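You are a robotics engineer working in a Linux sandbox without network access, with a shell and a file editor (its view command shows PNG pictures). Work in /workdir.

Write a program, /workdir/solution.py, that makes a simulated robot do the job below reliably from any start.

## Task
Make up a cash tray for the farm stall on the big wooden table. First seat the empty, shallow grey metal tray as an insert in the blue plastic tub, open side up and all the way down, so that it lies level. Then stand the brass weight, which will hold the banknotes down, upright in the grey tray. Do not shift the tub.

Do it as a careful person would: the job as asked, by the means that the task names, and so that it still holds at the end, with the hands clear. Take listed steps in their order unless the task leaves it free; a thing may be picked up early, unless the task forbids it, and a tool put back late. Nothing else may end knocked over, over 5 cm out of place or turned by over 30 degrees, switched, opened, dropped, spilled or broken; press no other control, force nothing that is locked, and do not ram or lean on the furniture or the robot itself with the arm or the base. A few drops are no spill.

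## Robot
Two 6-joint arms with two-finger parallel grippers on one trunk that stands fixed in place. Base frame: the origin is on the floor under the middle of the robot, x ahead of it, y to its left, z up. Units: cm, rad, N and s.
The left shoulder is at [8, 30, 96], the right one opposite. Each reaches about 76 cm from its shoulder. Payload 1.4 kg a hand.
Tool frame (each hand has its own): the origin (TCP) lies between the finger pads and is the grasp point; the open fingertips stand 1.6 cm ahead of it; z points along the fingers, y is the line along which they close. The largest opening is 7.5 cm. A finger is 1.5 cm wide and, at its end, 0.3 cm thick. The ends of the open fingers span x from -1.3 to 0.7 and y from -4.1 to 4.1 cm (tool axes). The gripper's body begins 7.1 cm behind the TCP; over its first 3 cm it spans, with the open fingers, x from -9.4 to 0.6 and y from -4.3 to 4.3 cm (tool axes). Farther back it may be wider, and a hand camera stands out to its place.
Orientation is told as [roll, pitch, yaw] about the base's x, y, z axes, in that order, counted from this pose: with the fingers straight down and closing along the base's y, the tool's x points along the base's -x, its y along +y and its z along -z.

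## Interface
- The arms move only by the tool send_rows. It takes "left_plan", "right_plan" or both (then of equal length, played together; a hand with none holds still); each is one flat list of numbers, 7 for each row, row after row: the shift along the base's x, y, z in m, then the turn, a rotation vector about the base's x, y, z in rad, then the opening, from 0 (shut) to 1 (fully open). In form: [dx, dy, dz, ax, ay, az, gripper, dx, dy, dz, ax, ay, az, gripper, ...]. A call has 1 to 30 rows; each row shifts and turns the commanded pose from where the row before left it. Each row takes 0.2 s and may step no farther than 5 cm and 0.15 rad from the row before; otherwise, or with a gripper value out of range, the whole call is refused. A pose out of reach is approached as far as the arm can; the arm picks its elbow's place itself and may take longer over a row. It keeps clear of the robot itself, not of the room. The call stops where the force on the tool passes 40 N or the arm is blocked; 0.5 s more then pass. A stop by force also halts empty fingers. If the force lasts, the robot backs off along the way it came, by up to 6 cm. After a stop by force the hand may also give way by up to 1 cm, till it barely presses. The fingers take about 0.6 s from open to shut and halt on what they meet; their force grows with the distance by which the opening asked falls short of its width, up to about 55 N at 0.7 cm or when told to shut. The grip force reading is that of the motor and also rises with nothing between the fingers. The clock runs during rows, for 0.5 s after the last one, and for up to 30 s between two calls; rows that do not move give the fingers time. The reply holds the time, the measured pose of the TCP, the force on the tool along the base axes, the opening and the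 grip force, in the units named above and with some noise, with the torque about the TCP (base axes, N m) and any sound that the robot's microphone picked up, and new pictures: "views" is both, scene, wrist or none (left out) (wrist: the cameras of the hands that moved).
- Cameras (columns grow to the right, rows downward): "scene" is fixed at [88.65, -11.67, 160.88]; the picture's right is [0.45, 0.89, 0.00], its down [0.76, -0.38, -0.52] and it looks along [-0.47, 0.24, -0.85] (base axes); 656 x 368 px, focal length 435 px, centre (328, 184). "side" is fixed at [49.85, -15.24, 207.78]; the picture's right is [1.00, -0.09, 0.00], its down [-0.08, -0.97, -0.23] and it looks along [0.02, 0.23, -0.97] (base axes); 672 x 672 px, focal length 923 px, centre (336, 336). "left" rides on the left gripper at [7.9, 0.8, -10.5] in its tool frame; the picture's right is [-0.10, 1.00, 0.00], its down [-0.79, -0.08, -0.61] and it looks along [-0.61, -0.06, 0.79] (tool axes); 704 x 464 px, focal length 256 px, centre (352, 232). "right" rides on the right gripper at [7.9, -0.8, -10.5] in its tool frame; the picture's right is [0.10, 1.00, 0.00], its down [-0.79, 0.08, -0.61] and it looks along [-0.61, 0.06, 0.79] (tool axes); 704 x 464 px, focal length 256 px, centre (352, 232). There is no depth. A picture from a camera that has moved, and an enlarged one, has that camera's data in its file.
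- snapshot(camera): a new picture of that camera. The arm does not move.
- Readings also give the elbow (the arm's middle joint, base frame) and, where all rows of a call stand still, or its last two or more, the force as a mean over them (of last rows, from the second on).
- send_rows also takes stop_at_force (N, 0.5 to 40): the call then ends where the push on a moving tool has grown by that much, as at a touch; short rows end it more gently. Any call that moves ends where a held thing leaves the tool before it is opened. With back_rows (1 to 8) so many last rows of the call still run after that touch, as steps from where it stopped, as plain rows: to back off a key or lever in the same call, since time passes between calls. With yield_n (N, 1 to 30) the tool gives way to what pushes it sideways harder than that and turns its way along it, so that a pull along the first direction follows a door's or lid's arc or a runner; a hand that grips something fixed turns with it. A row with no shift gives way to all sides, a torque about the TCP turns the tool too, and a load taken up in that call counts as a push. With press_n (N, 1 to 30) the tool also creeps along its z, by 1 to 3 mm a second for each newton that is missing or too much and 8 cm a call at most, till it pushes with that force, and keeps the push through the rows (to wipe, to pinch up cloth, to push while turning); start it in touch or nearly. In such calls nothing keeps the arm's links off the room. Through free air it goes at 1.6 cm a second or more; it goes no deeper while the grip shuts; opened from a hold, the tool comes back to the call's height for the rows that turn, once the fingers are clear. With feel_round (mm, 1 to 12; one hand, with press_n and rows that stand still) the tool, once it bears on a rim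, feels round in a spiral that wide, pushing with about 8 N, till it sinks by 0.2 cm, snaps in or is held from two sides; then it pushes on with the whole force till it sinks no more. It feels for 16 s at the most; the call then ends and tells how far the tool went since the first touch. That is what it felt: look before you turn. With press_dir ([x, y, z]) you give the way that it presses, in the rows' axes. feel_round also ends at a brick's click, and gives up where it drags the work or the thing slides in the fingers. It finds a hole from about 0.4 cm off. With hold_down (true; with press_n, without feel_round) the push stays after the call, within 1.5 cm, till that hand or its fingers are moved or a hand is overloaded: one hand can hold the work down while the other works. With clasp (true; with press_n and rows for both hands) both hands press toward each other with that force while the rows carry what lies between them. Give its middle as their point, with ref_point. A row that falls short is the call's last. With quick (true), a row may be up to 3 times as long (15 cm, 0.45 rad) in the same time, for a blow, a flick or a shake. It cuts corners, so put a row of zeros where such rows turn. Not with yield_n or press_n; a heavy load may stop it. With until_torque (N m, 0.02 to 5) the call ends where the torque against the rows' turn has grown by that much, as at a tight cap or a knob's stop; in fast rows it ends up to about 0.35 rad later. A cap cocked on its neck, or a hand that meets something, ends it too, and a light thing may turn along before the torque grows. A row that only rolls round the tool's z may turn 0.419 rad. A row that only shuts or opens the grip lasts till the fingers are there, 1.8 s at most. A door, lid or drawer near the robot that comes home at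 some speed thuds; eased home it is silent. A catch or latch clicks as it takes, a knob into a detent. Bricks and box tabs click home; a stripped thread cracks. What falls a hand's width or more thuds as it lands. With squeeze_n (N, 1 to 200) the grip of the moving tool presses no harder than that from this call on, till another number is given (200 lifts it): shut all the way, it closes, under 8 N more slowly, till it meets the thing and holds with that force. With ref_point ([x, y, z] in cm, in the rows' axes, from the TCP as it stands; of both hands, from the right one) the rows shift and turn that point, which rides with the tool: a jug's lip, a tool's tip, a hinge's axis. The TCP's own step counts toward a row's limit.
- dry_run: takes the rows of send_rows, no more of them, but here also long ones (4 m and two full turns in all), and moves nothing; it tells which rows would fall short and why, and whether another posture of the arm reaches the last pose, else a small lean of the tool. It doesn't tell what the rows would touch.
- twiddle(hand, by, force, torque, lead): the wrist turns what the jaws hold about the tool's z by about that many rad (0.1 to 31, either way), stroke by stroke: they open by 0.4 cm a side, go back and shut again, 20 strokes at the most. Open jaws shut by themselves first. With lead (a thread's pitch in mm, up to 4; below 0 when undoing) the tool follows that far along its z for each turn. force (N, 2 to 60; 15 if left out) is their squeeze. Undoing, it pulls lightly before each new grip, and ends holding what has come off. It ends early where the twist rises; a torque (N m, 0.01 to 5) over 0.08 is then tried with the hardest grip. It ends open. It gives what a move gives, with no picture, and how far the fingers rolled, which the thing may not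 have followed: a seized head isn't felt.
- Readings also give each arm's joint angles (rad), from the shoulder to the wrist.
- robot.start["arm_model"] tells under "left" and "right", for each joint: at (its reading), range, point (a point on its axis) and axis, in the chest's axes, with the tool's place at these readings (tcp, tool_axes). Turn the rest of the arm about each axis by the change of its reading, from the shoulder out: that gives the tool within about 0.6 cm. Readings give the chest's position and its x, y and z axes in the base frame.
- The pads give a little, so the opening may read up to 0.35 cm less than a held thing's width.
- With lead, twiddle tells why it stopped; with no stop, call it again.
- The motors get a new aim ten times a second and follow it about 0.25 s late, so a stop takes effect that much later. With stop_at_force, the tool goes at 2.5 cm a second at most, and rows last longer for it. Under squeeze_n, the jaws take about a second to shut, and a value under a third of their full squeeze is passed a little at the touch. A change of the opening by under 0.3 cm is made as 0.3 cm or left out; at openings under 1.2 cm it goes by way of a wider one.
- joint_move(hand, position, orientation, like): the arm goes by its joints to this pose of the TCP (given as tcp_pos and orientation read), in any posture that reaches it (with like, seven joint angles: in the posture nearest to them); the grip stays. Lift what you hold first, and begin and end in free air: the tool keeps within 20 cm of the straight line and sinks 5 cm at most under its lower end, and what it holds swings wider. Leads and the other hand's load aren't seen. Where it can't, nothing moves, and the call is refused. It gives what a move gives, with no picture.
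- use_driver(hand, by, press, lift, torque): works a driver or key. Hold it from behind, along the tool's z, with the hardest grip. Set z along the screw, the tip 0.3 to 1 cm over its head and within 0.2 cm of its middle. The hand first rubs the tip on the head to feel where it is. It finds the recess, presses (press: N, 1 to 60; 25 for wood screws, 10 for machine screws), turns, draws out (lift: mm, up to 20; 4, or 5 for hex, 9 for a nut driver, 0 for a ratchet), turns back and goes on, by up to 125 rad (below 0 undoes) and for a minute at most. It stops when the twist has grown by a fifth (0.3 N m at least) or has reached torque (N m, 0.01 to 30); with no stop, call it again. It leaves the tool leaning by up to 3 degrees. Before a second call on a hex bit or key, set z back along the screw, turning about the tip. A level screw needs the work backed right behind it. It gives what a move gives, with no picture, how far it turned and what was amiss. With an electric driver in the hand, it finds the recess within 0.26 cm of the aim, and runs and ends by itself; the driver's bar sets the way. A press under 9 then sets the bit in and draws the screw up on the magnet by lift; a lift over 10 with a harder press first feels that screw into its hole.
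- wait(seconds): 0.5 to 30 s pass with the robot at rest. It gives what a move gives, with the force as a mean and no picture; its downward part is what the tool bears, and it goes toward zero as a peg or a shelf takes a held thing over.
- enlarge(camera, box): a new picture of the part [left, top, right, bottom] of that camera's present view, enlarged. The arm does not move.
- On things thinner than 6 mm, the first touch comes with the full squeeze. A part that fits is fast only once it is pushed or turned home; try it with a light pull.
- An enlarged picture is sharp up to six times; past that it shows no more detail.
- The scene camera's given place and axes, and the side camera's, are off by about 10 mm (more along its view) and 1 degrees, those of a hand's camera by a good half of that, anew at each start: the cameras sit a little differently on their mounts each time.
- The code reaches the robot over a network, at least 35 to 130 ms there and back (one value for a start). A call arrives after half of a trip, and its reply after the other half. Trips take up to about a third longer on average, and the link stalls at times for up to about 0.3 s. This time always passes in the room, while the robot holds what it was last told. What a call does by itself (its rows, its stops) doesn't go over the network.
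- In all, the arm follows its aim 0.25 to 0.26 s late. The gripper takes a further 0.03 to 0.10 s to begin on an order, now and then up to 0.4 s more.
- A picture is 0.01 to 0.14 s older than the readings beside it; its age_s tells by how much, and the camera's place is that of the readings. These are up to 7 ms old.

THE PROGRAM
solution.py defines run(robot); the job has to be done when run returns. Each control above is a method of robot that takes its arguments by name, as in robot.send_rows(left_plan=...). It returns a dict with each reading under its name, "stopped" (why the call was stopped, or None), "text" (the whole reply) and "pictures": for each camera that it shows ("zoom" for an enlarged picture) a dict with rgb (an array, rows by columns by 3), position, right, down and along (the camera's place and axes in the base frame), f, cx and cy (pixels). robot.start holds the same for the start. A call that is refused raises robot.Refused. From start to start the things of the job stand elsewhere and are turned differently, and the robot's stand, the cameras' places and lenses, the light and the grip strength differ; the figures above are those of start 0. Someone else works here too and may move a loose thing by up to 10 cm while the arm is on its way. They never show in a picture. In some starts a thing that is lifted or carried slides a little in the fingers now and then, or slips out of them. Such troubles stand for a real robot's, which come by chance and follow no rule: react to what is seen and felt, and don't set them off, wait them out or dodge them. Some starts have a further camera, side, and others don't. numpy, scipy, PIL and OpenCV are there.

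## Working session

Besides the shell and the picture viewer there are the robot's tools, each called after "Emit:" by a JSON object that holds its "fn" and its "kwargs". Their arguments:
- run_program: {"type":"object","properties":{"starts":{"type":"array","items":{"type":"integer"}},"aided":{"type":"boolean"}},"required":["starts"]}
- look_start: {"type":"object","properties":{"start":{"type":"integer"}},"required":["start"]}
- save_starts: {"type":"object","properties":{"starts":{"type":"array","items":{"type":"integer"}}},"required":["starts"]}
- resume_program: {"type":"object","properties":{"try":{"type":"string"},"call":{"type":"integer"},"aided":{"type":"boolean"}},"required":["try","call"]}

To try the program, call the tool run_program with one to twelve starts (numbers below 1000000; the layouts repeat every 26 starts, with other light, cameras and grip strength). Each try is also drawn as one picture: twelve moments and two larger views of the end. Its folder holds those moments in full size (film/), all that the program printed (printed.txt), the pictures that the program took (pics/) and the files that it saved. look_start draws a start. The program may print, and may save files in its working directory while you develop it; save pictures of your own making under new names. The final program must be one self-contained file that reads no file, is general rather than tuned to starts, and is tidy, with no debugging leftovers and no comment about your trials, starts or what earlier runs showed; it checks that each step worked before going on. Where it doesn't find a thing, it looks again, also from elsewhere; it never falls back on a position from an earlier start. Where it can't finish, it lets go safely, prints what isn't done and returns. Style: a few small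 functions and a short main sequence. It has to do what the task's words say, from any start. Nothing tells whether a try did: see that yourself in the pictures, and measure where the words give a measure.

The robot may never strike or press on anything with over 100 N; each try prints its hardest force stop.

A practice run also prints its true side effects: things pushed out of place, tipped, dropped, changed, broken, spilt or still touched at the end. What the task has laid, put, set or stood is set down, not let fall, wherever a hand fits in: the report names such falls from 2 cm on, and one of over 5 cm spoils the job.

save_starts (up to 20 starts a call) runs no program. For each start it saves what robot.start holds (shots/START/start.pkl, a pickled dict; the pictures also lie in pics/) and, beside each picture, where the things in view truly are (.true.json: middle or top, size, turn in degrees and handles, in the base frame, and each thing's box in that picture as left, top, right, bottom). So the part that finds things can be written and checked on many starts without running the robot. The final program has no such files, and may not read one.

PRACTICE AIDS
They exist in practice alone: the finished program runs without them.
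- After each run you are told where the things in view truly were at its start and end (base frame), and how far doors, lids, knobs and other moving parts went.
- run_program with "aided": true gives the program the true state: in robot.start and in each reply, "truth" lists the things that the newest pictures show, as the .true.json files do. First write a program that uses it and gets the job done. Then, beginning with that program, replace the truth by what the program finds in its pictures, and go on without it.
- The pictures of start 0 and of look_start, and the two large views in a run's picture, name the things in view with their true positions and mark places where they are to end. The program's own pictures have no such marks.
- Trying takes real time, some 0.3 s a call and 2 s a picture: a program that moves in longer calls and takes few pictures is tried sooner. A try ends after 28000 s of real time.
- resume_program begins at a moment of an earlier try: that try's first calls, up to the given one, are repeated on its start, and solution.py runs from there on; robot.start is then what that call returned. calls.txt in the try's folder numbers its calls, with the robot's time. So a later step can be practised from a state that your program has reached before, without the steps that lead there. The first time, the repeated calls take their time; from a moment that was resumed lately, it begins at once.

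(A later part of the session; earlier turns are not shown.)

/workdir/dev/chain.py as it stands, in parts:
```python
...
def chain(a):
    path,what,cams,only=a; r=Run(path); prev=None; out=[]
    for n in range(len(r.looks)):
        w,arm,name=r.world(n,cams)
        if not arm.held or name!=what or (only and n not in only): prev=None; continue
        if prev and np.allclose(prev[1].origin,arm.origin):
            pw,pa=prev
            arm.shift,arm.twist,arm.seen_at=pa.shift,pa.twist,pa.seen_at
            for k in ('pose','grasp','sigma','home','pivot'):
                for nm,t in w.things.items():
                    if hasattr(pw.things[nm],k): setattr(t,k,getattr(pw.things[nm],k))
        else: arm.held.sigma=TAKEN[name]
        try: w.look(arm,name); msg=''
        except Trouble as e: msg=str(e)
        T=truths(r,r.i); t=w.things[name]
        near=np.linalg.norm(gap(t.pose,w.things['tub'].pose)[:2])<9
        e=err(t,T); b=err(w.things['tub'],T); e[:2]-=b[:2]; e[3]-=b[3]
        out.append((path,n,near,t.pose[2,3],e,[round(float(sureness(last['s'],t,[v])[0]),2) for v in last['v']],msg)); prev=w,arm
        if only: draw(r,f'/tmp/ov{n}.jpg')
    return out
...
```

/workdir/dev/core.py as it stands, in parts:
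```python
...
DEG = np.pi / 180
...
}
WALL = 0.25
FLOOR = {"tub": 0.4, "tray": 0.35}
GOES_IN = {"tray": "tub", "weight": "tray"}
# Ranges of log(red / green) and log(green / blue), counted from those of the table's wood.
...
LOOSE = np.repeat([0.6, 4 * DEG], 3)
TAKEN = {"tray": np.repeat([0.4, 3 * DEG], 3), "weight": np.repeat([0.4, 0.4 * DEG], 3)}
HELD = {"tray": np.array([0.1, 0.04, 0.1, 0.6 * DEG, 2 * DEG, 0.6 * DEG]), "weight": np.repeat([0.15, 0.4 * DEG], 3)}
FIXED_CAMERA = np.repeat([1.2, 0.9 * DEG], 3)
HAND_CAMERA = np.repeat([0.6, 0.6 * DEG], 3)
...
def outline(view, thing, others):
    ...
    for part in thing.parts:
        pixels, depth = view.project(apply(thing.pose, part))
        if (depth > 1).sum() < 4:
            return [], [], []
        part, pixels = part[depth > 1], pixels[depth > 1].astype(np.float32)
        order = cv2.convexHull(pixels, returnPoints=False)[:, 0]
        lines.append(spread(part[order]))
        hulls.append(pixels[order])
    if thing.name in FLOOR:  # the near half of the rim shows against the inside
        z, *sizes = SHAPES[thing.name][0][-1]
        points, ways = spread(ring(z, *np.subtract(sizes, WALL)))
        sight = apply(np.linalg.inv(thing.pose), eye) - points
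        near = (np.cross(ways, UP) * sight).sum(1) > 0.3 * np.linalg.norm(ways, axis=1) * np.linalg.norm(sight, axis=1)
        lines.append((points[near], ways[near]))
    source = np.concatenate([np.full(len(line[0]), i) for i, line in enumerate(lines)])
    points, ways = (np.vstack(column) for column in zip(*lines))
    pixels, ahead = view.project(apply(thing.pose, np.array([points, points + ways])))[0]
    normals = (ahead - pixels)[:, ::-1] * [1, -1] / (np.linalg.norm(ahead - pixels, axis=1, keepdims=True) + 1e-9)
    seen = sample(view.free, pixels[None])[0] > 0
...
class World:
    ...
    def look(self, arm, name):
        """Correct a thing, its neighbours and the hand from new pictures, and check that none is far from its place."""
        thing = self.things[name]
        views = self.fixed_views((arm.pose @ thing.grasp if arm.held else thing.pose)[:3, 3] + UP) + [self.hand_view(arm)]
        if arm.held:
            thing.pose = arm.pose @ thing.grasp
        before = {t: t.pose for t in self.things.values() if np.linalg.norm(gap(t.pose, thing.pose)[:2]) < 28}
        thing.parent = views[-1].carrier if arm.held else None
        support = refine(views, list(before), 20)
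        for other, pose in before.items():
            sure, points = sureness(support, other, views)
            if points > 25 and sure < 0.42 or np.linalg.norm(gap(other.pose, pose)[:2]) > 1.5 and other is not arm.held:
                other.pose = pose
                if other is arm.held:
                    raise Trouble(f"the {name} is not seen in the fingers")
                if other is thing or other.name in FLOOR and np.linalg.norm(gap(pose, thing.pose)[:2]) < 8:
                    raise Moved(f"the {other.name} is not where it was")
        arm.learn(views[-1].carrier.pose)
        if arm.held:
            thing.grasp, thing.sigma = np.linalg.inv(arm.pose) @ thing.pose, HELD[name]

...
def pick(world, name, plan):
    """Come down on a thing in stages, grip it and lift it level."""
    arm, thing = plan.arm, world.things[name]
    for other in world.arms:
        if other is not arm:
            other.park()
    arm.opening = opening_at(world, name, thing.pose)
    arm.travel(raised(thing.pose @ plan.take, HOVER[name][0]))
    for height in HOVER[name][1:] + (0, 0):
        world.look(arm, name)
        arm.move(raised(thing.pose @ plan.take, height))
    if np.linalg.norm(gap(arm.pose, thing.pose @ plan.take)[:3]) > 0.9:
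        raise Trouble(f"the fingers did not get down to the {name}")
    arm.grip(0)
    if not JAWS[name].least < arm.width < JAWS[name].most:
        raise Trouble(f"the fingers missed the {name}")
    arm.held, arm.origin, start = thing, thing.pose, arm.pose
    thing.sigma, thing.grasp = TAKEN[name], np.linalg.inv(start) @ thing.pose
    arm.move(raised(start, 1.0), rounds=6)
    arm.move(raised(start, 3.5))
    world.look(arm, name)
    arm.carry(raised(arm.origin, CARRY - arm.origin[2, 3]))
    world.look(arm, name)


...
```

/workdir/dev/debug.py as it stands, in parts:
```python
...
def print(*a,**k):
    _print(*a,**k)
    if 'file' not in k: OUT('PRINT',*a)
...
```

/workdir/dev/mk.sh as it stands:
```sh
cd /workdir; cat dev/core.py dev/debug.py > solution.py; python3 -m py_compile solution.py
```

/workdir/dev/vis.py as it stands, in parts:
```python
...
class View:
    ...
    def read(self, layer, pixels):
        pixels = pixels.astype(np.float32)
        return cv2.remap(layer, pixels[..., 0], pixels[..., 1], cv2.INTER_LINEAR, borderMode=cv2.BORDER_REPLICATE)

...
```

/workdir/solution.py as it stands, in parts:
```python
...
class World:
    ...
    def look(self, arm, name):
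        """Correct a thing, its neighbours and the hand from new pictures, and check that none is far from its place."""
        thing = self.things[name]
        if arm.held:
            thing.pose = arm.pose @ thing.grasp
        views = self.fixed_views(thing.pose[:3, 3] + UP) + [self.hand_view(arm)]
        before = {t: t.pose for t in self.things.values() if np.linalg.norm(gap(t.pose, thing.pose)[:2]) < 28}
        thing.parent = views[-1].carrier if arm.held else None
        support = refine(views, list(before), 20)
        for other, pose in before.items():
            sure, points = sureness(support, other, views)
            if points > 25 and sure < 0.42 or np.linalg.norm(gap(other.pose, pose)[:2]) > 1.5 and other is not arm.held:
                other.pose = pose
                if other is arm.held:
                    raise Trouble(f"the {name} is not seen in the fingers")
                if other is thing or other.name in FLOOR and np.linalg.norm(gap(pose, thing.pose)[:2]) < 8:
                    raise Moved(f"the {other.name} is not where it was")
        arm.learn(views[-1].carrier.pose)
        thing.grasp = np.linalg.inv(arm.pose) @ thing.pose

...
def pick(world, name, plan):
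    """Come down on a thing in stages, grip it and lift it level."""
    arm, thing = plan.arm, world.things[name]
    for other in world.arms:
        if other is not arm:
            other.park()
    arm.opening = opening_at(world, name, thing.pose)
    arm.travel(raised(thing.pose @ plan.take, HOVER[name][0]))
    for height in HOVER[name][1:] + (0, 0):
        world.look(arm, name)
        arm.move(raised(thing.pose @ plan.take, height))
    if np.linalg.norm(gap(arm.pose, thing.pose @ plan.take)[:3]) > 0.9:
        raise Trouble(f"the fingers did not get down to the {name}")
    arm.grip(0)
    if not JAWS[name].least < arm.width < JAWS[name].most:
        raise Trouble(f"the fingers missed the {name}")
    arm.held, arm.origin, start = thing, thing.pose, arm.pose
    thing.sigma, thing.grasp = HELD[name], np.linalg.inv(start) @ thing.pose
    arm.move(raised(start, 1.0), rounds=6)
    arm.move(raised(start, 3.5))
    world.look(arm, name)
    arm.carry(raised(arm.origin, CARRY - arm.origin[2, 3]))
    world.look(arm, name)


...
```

View /workdir/m.png

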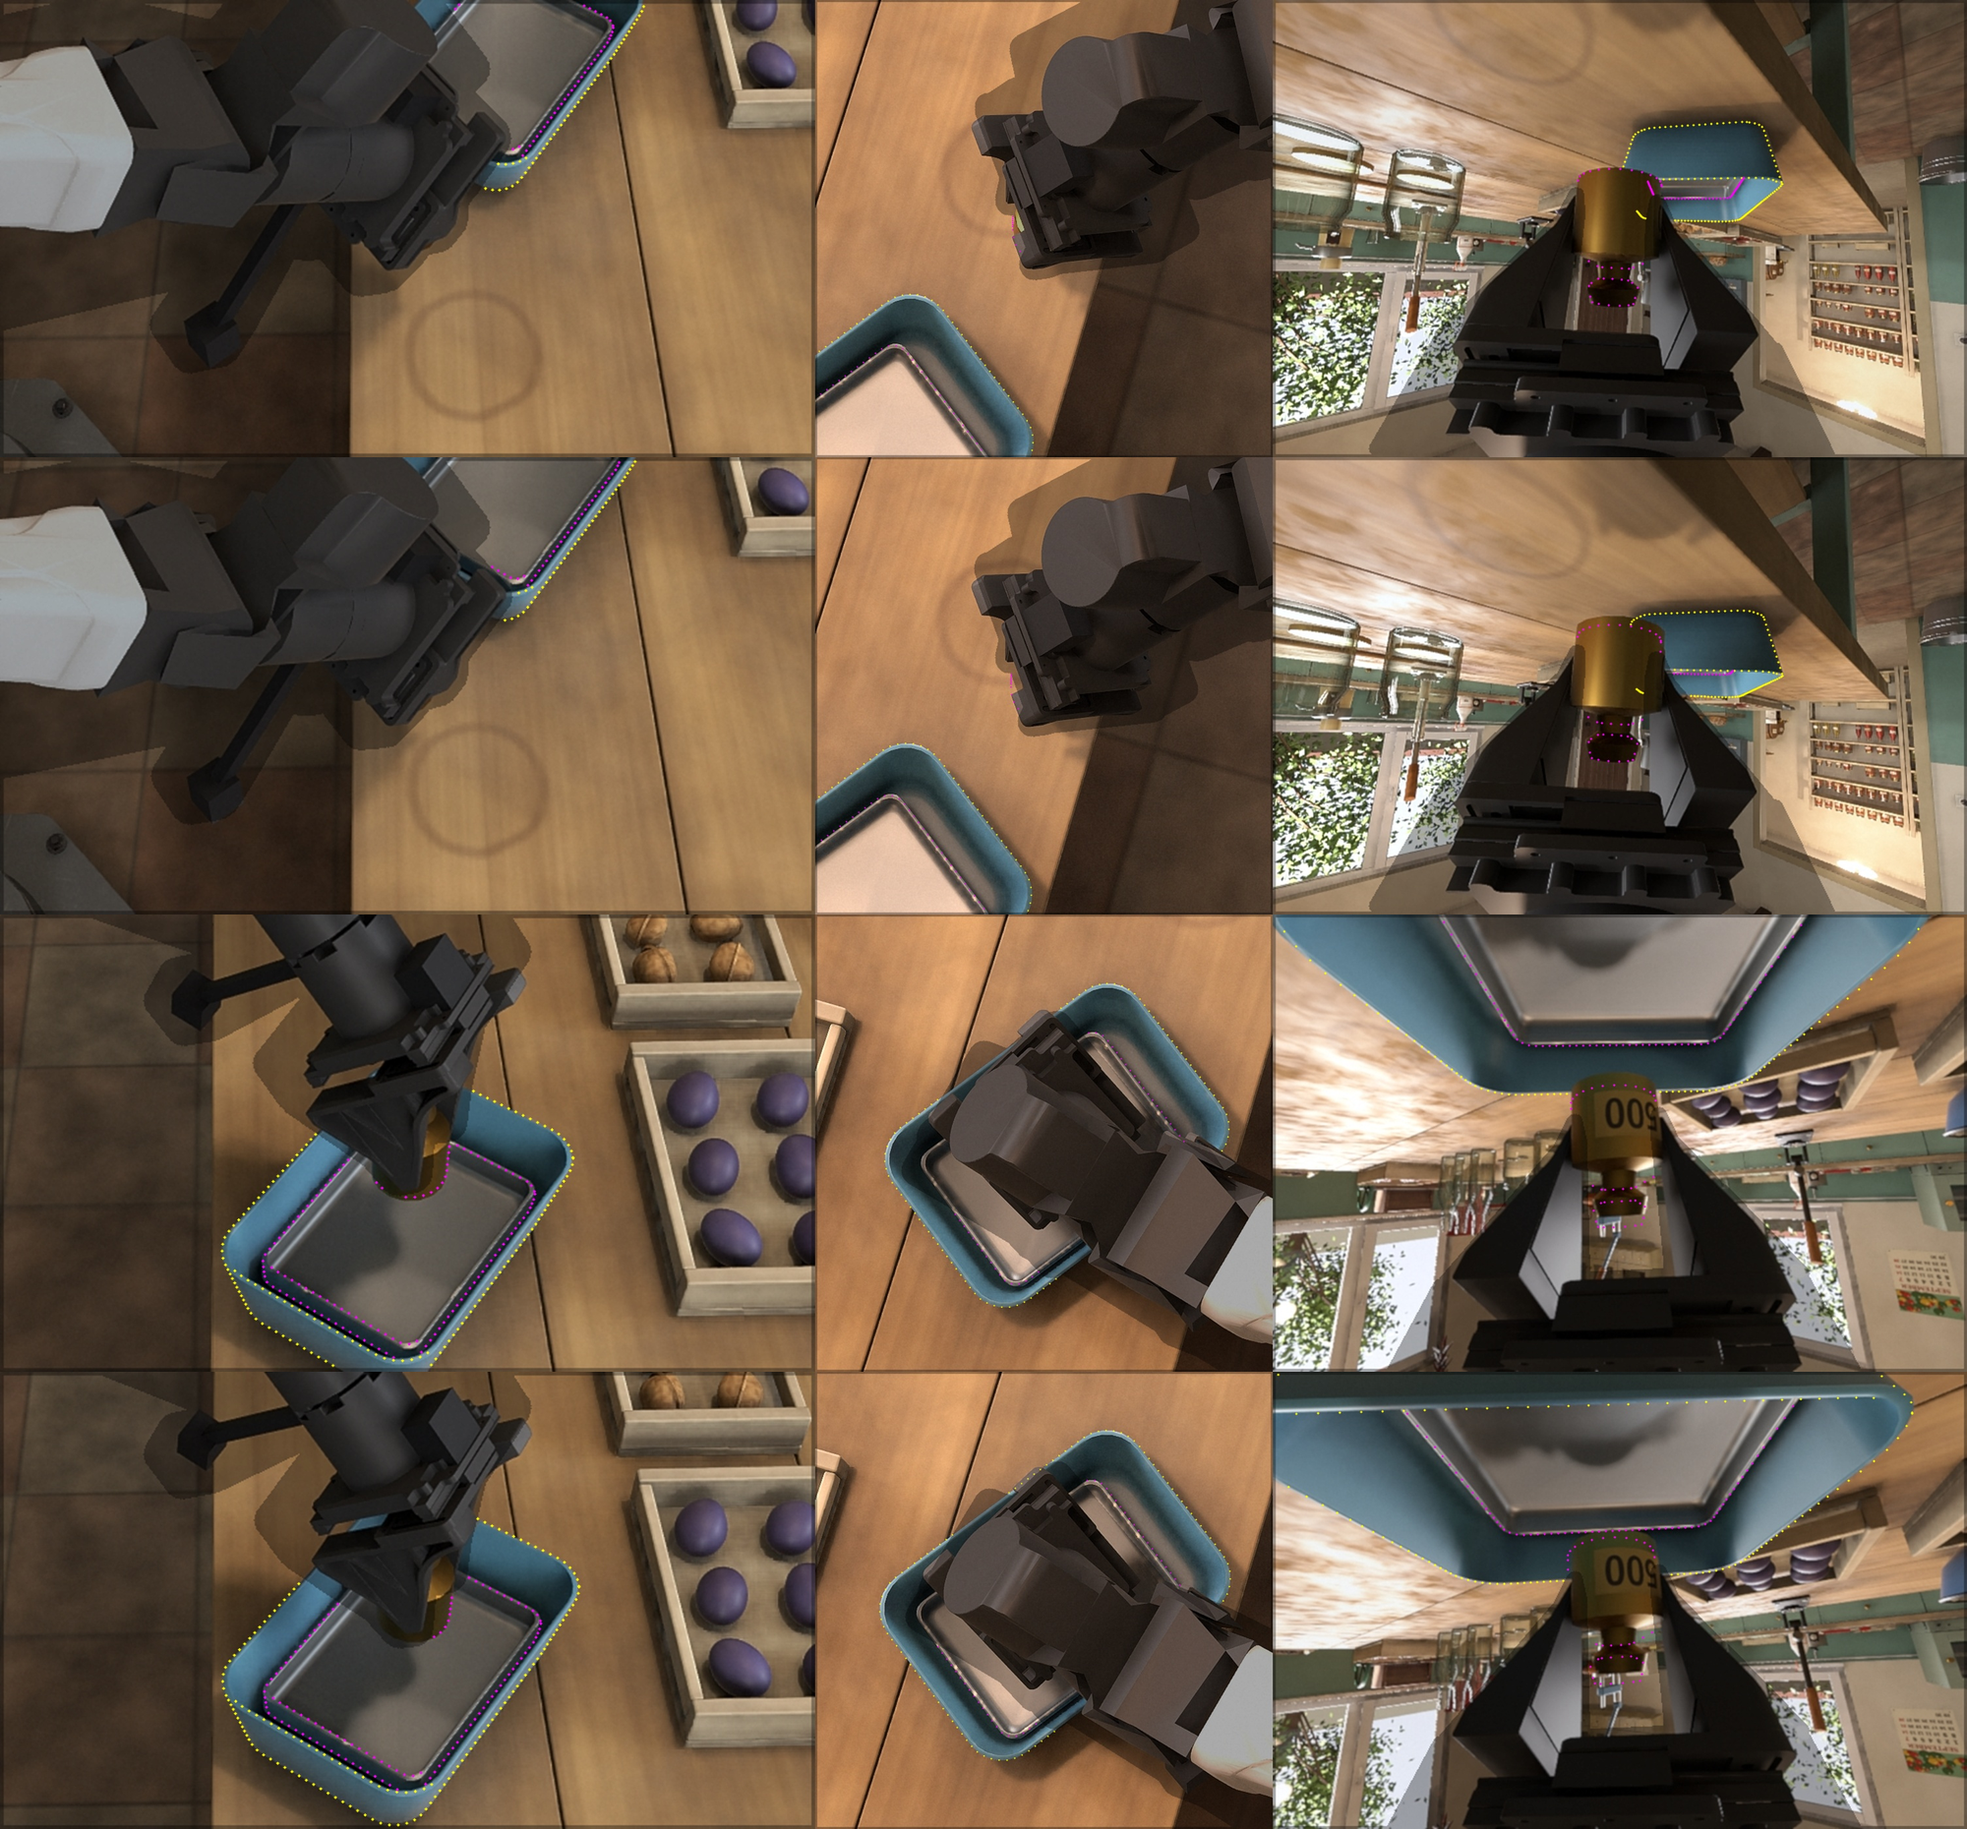

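```bash
cd /workdir; python - <<'E'
s=open('dev/core.py').read()
def rep(a,b):
    global s
    assert s.count(a)==1,a
    s=s.replace(a,b)
rep('''TAKEN = {"tray": np.repeat([0.4, 3 * DEG], 3), "weight": np.repeat([0.4, 0.4 * DEG], 3)}
HELD = {"tray": np.array([0.1, 0.04, 0.1, 0.6 * DEG, 2 * DEG, 0.6 * DEG]), "weight": np.repeat([0.15, 0.4 * DEG], 3)}
''','''HELD = {"tray": np.array([0.2, 0.1, 0.2, 1.5 * DEG, 2.5 * DEG, 1.5 * DEG]), "weight": np.repeat([0.4, 0.4 * DEG], 3)}
''')
rep("thing.grasp, thing.sigma = np.linalg.inv(arm.pose) @ thing.pose, HELD[name]","thing.grasp = np.linalg.inv(arm.pose) @ thing.pose")
rep("TAKEN[name]","HELD[name]")
open('dev/core.py','w').write(s)
s=open('dev/chain.py').read()
rep("        else: arm.held.sigma=TAKEN[name]\n","")
open('dev/chain.py','w').write(s)
E
export OMP_NUM_THREADS=1 OPENBLAS_NUM_THREADS=1; time python dev/chain.py tray scene,side; time python dev/chain.py tray scene; python dev/chain.py weight scene
```

```text
011_start30 12 z=83.0 [ 0.45  0.10  0.01 -0.22 -0.75] [0.51, 0.53, 0.7] 
011_start30 13 z=81.1 [ 0.50  0.05 -0.07 -1.25 -0.62] [0.66, 0.49, 0.0] 
011_start30 15 z=80.4 [-1.69  0.92 -0.01 -1.38  2.17] [0.68, 0.55, 0.0] the tub is not where it was
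011_start30 21 z=88.0 [0.46 0.39 0.57 0.11 0.55] [0.75, 0.51, 0.6] 
lifted 80 mean [ 0.05 -0.26  0.01  0.05 -0.16] rms [0.16 0.27 0.10 0.50 0.71] max [0.35 0.53 0.27 1.52 1.77]
over 49 mean [ 0.05 -0.01 -0.00  0.02 -0.14] rms [0.10 0.09 0.15 0.46 0.72] max [0.46 0.39 0.57 1.16 1.94]
in 46 mean [ 0.07 -0.02  0.06  0.08 -0.49] rms [0.13 0.08 0.13 0.54 1.30] max [0.50 0.18 0.37 1.25 3.31]
010_start11 18 z=83.7 [ 0.28  0.30  0.35 -0.12  2.12] [0.63, 0.48] 
010_start11 19 z=81.4 [ 0.26  0.48  0.15  0.66 -4.89] [0.76, 0.0] 
011_start30 10 z=87.9 [0.31 0.34 0.09 0.84 1.32] [0.72, 0.51] 
011_start30 12 z=83.5 [ 0.74  0.39  0.55  0.75 -1.03] [0.62, 0.6] 
011_start30 13 z=81.6 [ 0.82  0.37  0.36 -0.25 -2.80] [0.65, 0.0] 
011_start30 14 z=80.9 [ 0.42  0.31  0.46 -0.39  2.10] [0.74, 0.0] 
011_start30 15 z=80.8 [-1.49  1.22  0.43 -0.41  2.12] [0.76, 0.0] the tub is not where it was
011_start30 21 z=87.6 [0.32 0.32 0.21 0.46 1.29] [0.68, 0.58] 
011_start33 8 z=83.5 [0.37 0.17 0.32 1.36 1.60] [0.75, 0.51] 
lifted 80 mean [ 0.10 -0.26  0.12  0.05 -0.09] rms [0.19 0.31 0.15 0.59 0.58] max [0.37 0.71 0.33 1.79 1.51]
over 49 mean [ 0.08 -0.01  0.05  0.17 -0.01] rms [0.14 0.14 0.14 0.57 0.83] max [0.32 0.34 0.27 1.60 2.39]
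in 46 mean [ 0.12  0.03  0.11  0.39 -0.32] rms [0.23 0.16 0.17 0.66 1.50] max [0.82 0.48 0.55 1.82 4.89]
010_start12 25 z=87.8 [  0.45   0.18  -0.06 -67.21  -0.69] [0.3, 0.67] 
010_start12 26 z=86.3 [  0.46   0.15  -0.01 -67.49  -0.69] [0.15, 0.67] 
010_start12 27 z=83.8 [  0.48   0.00  -0.05 -67.64  -1.13] [0.22, 0.64] 
010_start12 28 z=81.8 [  0.63   0.04  -0.11 -67.69  -0.34] [0.0, 0.7] 
010_start7 21 z=81.8 [  0.42   0.22  -0.11 -79.54  -1.19] [0.0, 0.56] 
lifted 56 mean [ 0.09  0.05  0.10  0.71 -0.54] rms [ 0.18  0.11  0.14 49.41  1.08] max [ 0.40  0.34  0.33 82.67  2.76]
over 36 mean [ 0.09  0.05 -0.02 -3.15 -0.48] rms [ 0.17  0.11  0.05 55.03  1.17] max [ 0.46  0.23  0.13 82.62  3.73]
in 35 mean [ 0.07  0.06 -0.07 -2.87 -0.78] rms [ 0.19  0.10  0.10 55.83  1.56] max [ 0.63  0.22  0.17 82.87  5.69]
real	3m30.956s
user	6m20.446s
sys	0m0.688s

real	2m39.730s
user	4m48.509s
sys	0m0.734s
```

```bash
cd /workdir; python - <<'E'
s=open('dev/core.py').read()
def rep(a,b):
    global s
    assert s.count(a)==1,a
    s=s.replace(a,b)
rep('''HELD = {"tray": np.array([0.2, 0.1, 0.2, 1.5 * DEG, 2.5 * DEG, 1.5 * DEG]), "weight": np.repeat([0.4, 0.4 * DEG], 3)}
''','''TAKEN = {"tray": np.repeat([0.4, 3 * DEG], 3), "weight": np.repeat([0.4, 0.4 * DEG], 3)}
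HELD = {"tray": np.array([0.12, 0.04, 0.12, 0.6 * DEG, 2 * DEG, 0.6 * DEG]), "weight": TAKEN["weight"]}
''')
rep("            thing.grasp = np.linalg.inv(arm.pose) @ thing.pose","            thing.grasp, thing.sigma = np.linalg.inv(arm.pose) @ thing.pose, HELD[name]")
rep("thing.sigma, thing.grasp = HELD[name], np","thing.sigma, thing.grasp = TAKEN[name], np")
open('dev/core.py','w').write(s)
s=open('dev/chain.py').read()
rep("        try: w.look","        else: arm.held.sigma=TAKEN[name]\n        try: w.look")
open('dev/chain.py','w').write(s)
E
export OMP_NUM_THREADS=1 OPENBLAS_NUM_THREADS=1; S="runs/011_start30 runs/010_start11 runs/011_start33 runs/011_start27 runs/011_start26 runs/011_start35"
echo base; python dev/chain.py tray scene $S
cp dev/core.py /tmp/core_keep.py
sed -i 's/    if thing.name in FLOOR:  # the near half/    if thing.name == "tub" or thing.name == "tray" and np.linalg.norm(eye - thing.pose[:3, 3]) < 40:  # the near half/' dev/core.py
echo norim; python dev/chain.py tray scene $S
cp /tmp/core_keep.py dev/core.py
sed -i 's/np.subtract(sizes, WALL)))/np.subtract(sizes, WALL if thing.name=="tub" or np.linalg.norm(eye - thing.pose[:3, 3]) < 40 else 0.1)))/' dev/core.py
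echo midrim; python dev/chain.py tray scene $S
cp /tmp/core_keep.py dev/core.py
```

```text
base
011_start30 12 z=83.5 [ 0.69  0.38  0.51  0.79 -1.38] [0.63, 0.57] 
011_start30 13 z=81.6 [ 0.68  0.32  0.41  0.41 -2.17] [0.68, 0.0] 
011_start30 14 z=80.9 [0.46 0.30 0.47 0.88 1.63] [0.62, 0.0] 
011_start30 15 z=80.9 [-1.53  1.17  0.46  0.54  1.02] [0.76, 0.0] the tub is not where it was
011_start30 21 z=87.6 [0.34 0.31 0.23 0.54 1.34] [0.68, 0.57] 
lifted 20 mean [ 0.09 -0.22  0.15  0.10  0.09] rms [0.15 0.25 0.18 0.57 0.49] max [0.23 0.40 0.40 1.27 0.87]
over 18 mean [-0.01  0.03 -0.06  0.42 -0.13] rms [0.17 0.16 0.19 0.66 0.90] max [0.34 0.31 0.36 1.64 1.90]
in 19 mean [ 0.02  0.02  0.11  0.23 -0.74] rms [0.28 0.17 0.21 0.51 1.31] max [0.69 0.38 0.51 0.93 2.66]
norim
011_start30 12 z=83.6 [ 0.38  0.26  0.56  0.12 -1.64] [0.66, 0.57] 
011_start30 13 z=81.7 [ 0.33  0.20  0.46 -0.51 -2.29] [0.67, 0.0] 
011_start30 14 z=80.9 [0.18 0.19 0.48 0.19 1.38] [0.76, 0.0] 
011_start30 15 z=80.9 [-1.66  1.13  0.45  0.31  0.72] [0.72, 0.0] the tub is not where it was
011_start30 21 z=88.1 [0.60 0.47 0.66 0.18 0.51] [0.78, 0.61] 
011_start30 23 z=84.0 [0.37 0.30 0.50 0.70 4.91] [0.54, 0.59] 
011_start30 24 z=82.0 [0.31 0.25 0.48 0.75 2.64] [0.48, 0.73] 
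011_start30 25 z=81.4 [0.28 0.17 0.41 0.91 1.03] [0.6, 0.0] 
lifted 20 mean [ 0.10 -0.23  0.16  0.05  0.20] rms [0.16 0.25 0.18 0.60 0.40] max [0.22 0.40 0.38 1.34 0.74]
over 18 mean [ 0.04  0.04 -0.02  0.32 -0.08] rms [0.18 0.19 0.20 0.52 0.98] max [0.60 0.47 0.66 1.02 1.90]
in 19 mean [-0.00  0.02  0.17  0.21 -0.26] rms [0.21 0.16 0.27 0.50 1.66] max [0.38 0.30 0.56 0.92 4.91]
midrim
011_start30 15 z=80.6 [-1.75  0.98  0.22 -0.06  0.68] [0.74, 0.0] the tub is not where it was
011_start30 21 z=87.7 [0.26 0.29 0.29 0.45 1.53] [0.62, 0.59] 
011_start30 23 z=83.8 [0.33 0.20 0.34 0.49 1.96] [0.66, 0.47] 
011_start30 24 z=81.8 [0.30 0.20 0.30 0.41 0.81] [0.67, 0.73] 
lifted 20 mean [ 0.09 -0.22  0.17  0.04  0.46] rms [0.14 0.25 0.19 0.61 0.72] max [0.24 0.39 0.37 1.38 1.36]
over 18 mean [-0.03  0.02 -0.03  0.44 -0.15] rms [0.15 0.15 0.19 0.64 0.93] max [0.28 0.29 0.36 1.38 1.62]
in 19 mean [-0.02 -0.01  0.09  0.16 -0.50] rms [0.20 0.14 0.18 0.45 1.61] max [0.33 0.28 0.34 0.98 4.06]
```

```bash
cd /workdir; python - <<'E'
s=open('dev/core.py').read()
def rep(a,b):
    global s
    assert s.count(a)==1,a
    s=s.replace(a,b)
rep('np.array([0.12, 0.04, 0.12,','np.array([0.1, 0.04, 0.1,')
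rep('np.subtract(sizes, WALL)','np.subtract(sizes, RIM[thing.name])')
rep('WALL = 0.25\n','WALL = 0.25\nRIM = {"tub": WALL, "tray": 0.12}  # how far inside its outer edge the near rim shows\n')
open('dev/core.py','w').write(s)
E
export OMP_NUM_THREADS=1 OPENBLAS_NUM_THREADS=1; python dev/chain.py tray scene,side; python dev/chain.py tray scene
```

```text
011_start30 15 z=80.7 [-1.76  1.04  0.29  0.13  0.95] [0.72, 0.68, 0.0] the tub is not where it was
011_start30 21 z=87.8 [0.25 0.27 0.36 0.45 1.05] [0.64, 0.56, 0.53] 
lifted 80 mean [ 0.04 -0.26  0.06 -0.00  0.01] rms [0.16 0.28 0.10 0.52 0.65] max [0.33 0.57 0.24 1.66 1.58]
over 49 mean [0.01 0.00 0.01 0.02 0.02] rms [0.08 0.07 0.14 0.41 0.90] max [0.25 0.27 0.36 1.22 2.49]
in 46 mean [ 0.02 -0.02  0.10  0.14 -0.34] rms [0.07 0.06 0.14 0.46 0.95] max [0.23 0.12 0.37 1.09 1.77]
011_start26 9 z=81.2 [-0.09 -0.24  0.40  0.95  0.16] [0.72, 0.59] 
011_start30 15 z=80.6 [-1.76  0.99  0.19  0.15  1.23] [0.66, 0.0] the tub is not where it was
011_start30 21 z=87.7 [0.29 0.32 0.32 0.43 1.54] [0.62, 0.54] 
011_start30 23 z=83.8 [0.29 0.22 0.28 0.54 1.97] [0.63, 0.47] 
011_start30 24 z=81.8 [0.26 0.21 0.30 0.53 0.85] [0.64, 0.74] 
lifted 80 mean [ 0.10 -0.27  0.15  0.00  0.15] rms [0.19 0.31 0.18 0.60 0.67] max [0.41 0.73 0.37 1.69 1.81]
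over 49 mean [ 0.03 -0.01  0.04  0.23  0.12] rms [0.14 0.13 0.15 0.55 0.94] max [0.29 0.32 0.36 1.33 2.80]
in 46 mean [ 0.02 -0.02  0.11  0.21 -0.13] rms [0.14 0.12 0.17 0.52 1.38] max [0.29 0.29 0.40 1.29 3.98]
```

```bash
cd /workdir; cat dev/mk.sh; head -5 runs/009_start7/calls.txt; tail -30 runs/009_start7/solution.py | head -40; sed -n 160,182p runs/011_start36/calls.txt | cut -c1-150; cat runs/011_start36/printed.txt | head
```

```text
cd /workdir; cat dev/core.py dev/debug.py > solution.py; python3 -m py_compile solution.py
1 1.0 s send_rows
2 1.8 s send_rows
3 5.0 s send_rows
4 5.8 s send_rows
5 5.8 s snapshot
def run(robot):
    for i in range(14):
        dz = 0.009 if i < 7 else -0.009
        r = robot.send_rows(left_plan=[0,0,dz,0,0,0,0], views="wrist")
        t=[(x['centre'],x['yaw'],x['tilt']) for x in r.get('truth',[]) if x['name']=='nut catch tray']
        print(r['clock'],r['left_tcp_pos'],r['left_opening'],r['left_finger_force'],t,r['stopped'])
        if r['stopped']: break
160 190.6 s send_rows
161 191.5 s send_rows
162 192.3 s send_rows
163 192.4 s enlarge
164 192.5 s enlarge
165 192.7 s snapshot
166 196.6 s send_rows
167 197.6 s send_rows
168 198.7 s send_rows
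169 199.4 s send_rows
170 201.4 s send_rows
171 207.9 s send_rows
172 208.7 s send_rows
173 208.7 s snapshot
174 208.8 s snapshot
175 216.3 s send_rows
176 217.1 s send_rows
177 217.9 s send_rows
178 217.9 s enlarge
179 218.1 s enlarge
180 218.2 s snapshot
181 221.3 s send_rows
182 227.5 s send_rows
the fingers did not get down to the weight; looking again
the weight slipped out of the fingers; looking again
the weight is not where it was; looking again
the weight is not where it was; looking again
the weight is not where it was; looking again
the weight is not where it was; looking again
the weight is not where it was; looking again
the weight is not where it was; looking again
the weight is not where it was; looking again
the weight is not where it was; looking again
```

```bash
cd /workdir; cat > dev/slips.py <<'E'
import pickle,glob,numpy as np,sys
for p in sorted(sum([glob.glob(a) for a in sys.argv[1:]],[])):
    try: st,log,looks=pickle.load(open(p+'/log.pkl','rb'))
    except Exception as e: continue
    g=None; n=0
    for i,(k,kw,r) in enumerate(log):
        if k!='send_rows': continue
        a='left' if 'left_plan' in kw else 'right'; op=kw[a+'_plan'][-1]
        if op==0 and g is None: g=(np.array(r[a+'_tcp_pos']),r['clock'],r[a+'_opening'],i); n+=1
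        if op>0: g=None
        if g and r['stopped'] and 'left the tool' in r['stopped']:
            d=np.array(r[a+'_tcp_pos'])-g[0]
            print(p[5:],'grip',n,'weight' if g[2]>2 else 'tray  ','call',i,'dxy %.1f dz %.1f dt %.1f'%(np.hypot(*d[:2]),d[2],r['clock']-g[1]),r['stopped'][:18],'of',len(kw[a+'_plan'])//7)
E
python dev/slips.py 'runs/0*'
```

```text
008_start4 grip 1 tray   call 57 dxy 6.8 dz 9.3 dt 14.0 stopped in row 4 ( of 16
008_start4 grip 2 tray   call 115 dxy 0.9 dz 4.1 dt 6.3 stopped in row 3 ( of 3
008_start6 grip 1 tray   call 53 dxy 0.7 dz 7.6 dt 12.8 stopped in row 4 ( of 6
008_start7 grip 1 tray   call 52 dxy 0.7 dz 8.5 dt 9.8 stopped in row 5 ( of 5
008_start7 grip 2 tray   call 92 dxy 0.7 dz 8.5 dt 6.0 stopped in row 5 ( of 5
010_start0 grip 4 weight call 263 dxy 1.8 dz 6.7 dt 7.4 stopped in row 4 ( of 4
010_start0 grip 5 weight call 301 dxy 1.6 dz 7.4 dt 8.4 stopped in row 1 ( of 2
011_start26 grip 2 weight call 143 dxy 7.9 dz 14.2 dt 17.3 stopped in row 5 ( of 8
011_start26 grip 3 weight call 185 dxy 2.1 dz 11.9 dt 11.7 stopped in row 5 ( of 5
011_start27 grip 1 tray   call 48 dxy 0.2 dz 3.4 dt 7.3 stopped in row 1 ( of 1
011_start27 grip 3 weight call 168 dxy 2.2 dz 7.1 dt 7.1 stopped in row 1 ( of 3
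011_start30 grip 1 tray   call 62 dxy 0.7 dz 3.8 dt 6.4 stopped in row 3 ( of 3
011_start30 grip 5 weight call 342 dxy 1.9 dz 6.3 dt 7.7 stopped in row 1 ( of 3
011_start36 grip 2 weight call 165 dxy 1.8 dz 12.9 dt 12.1 stopped in row 5 ( of 5
011_start37 grip 5 weight call 293 dxy 1.6 dz 6.4 dt 8.1 stopped in row 1 ( of 2
```

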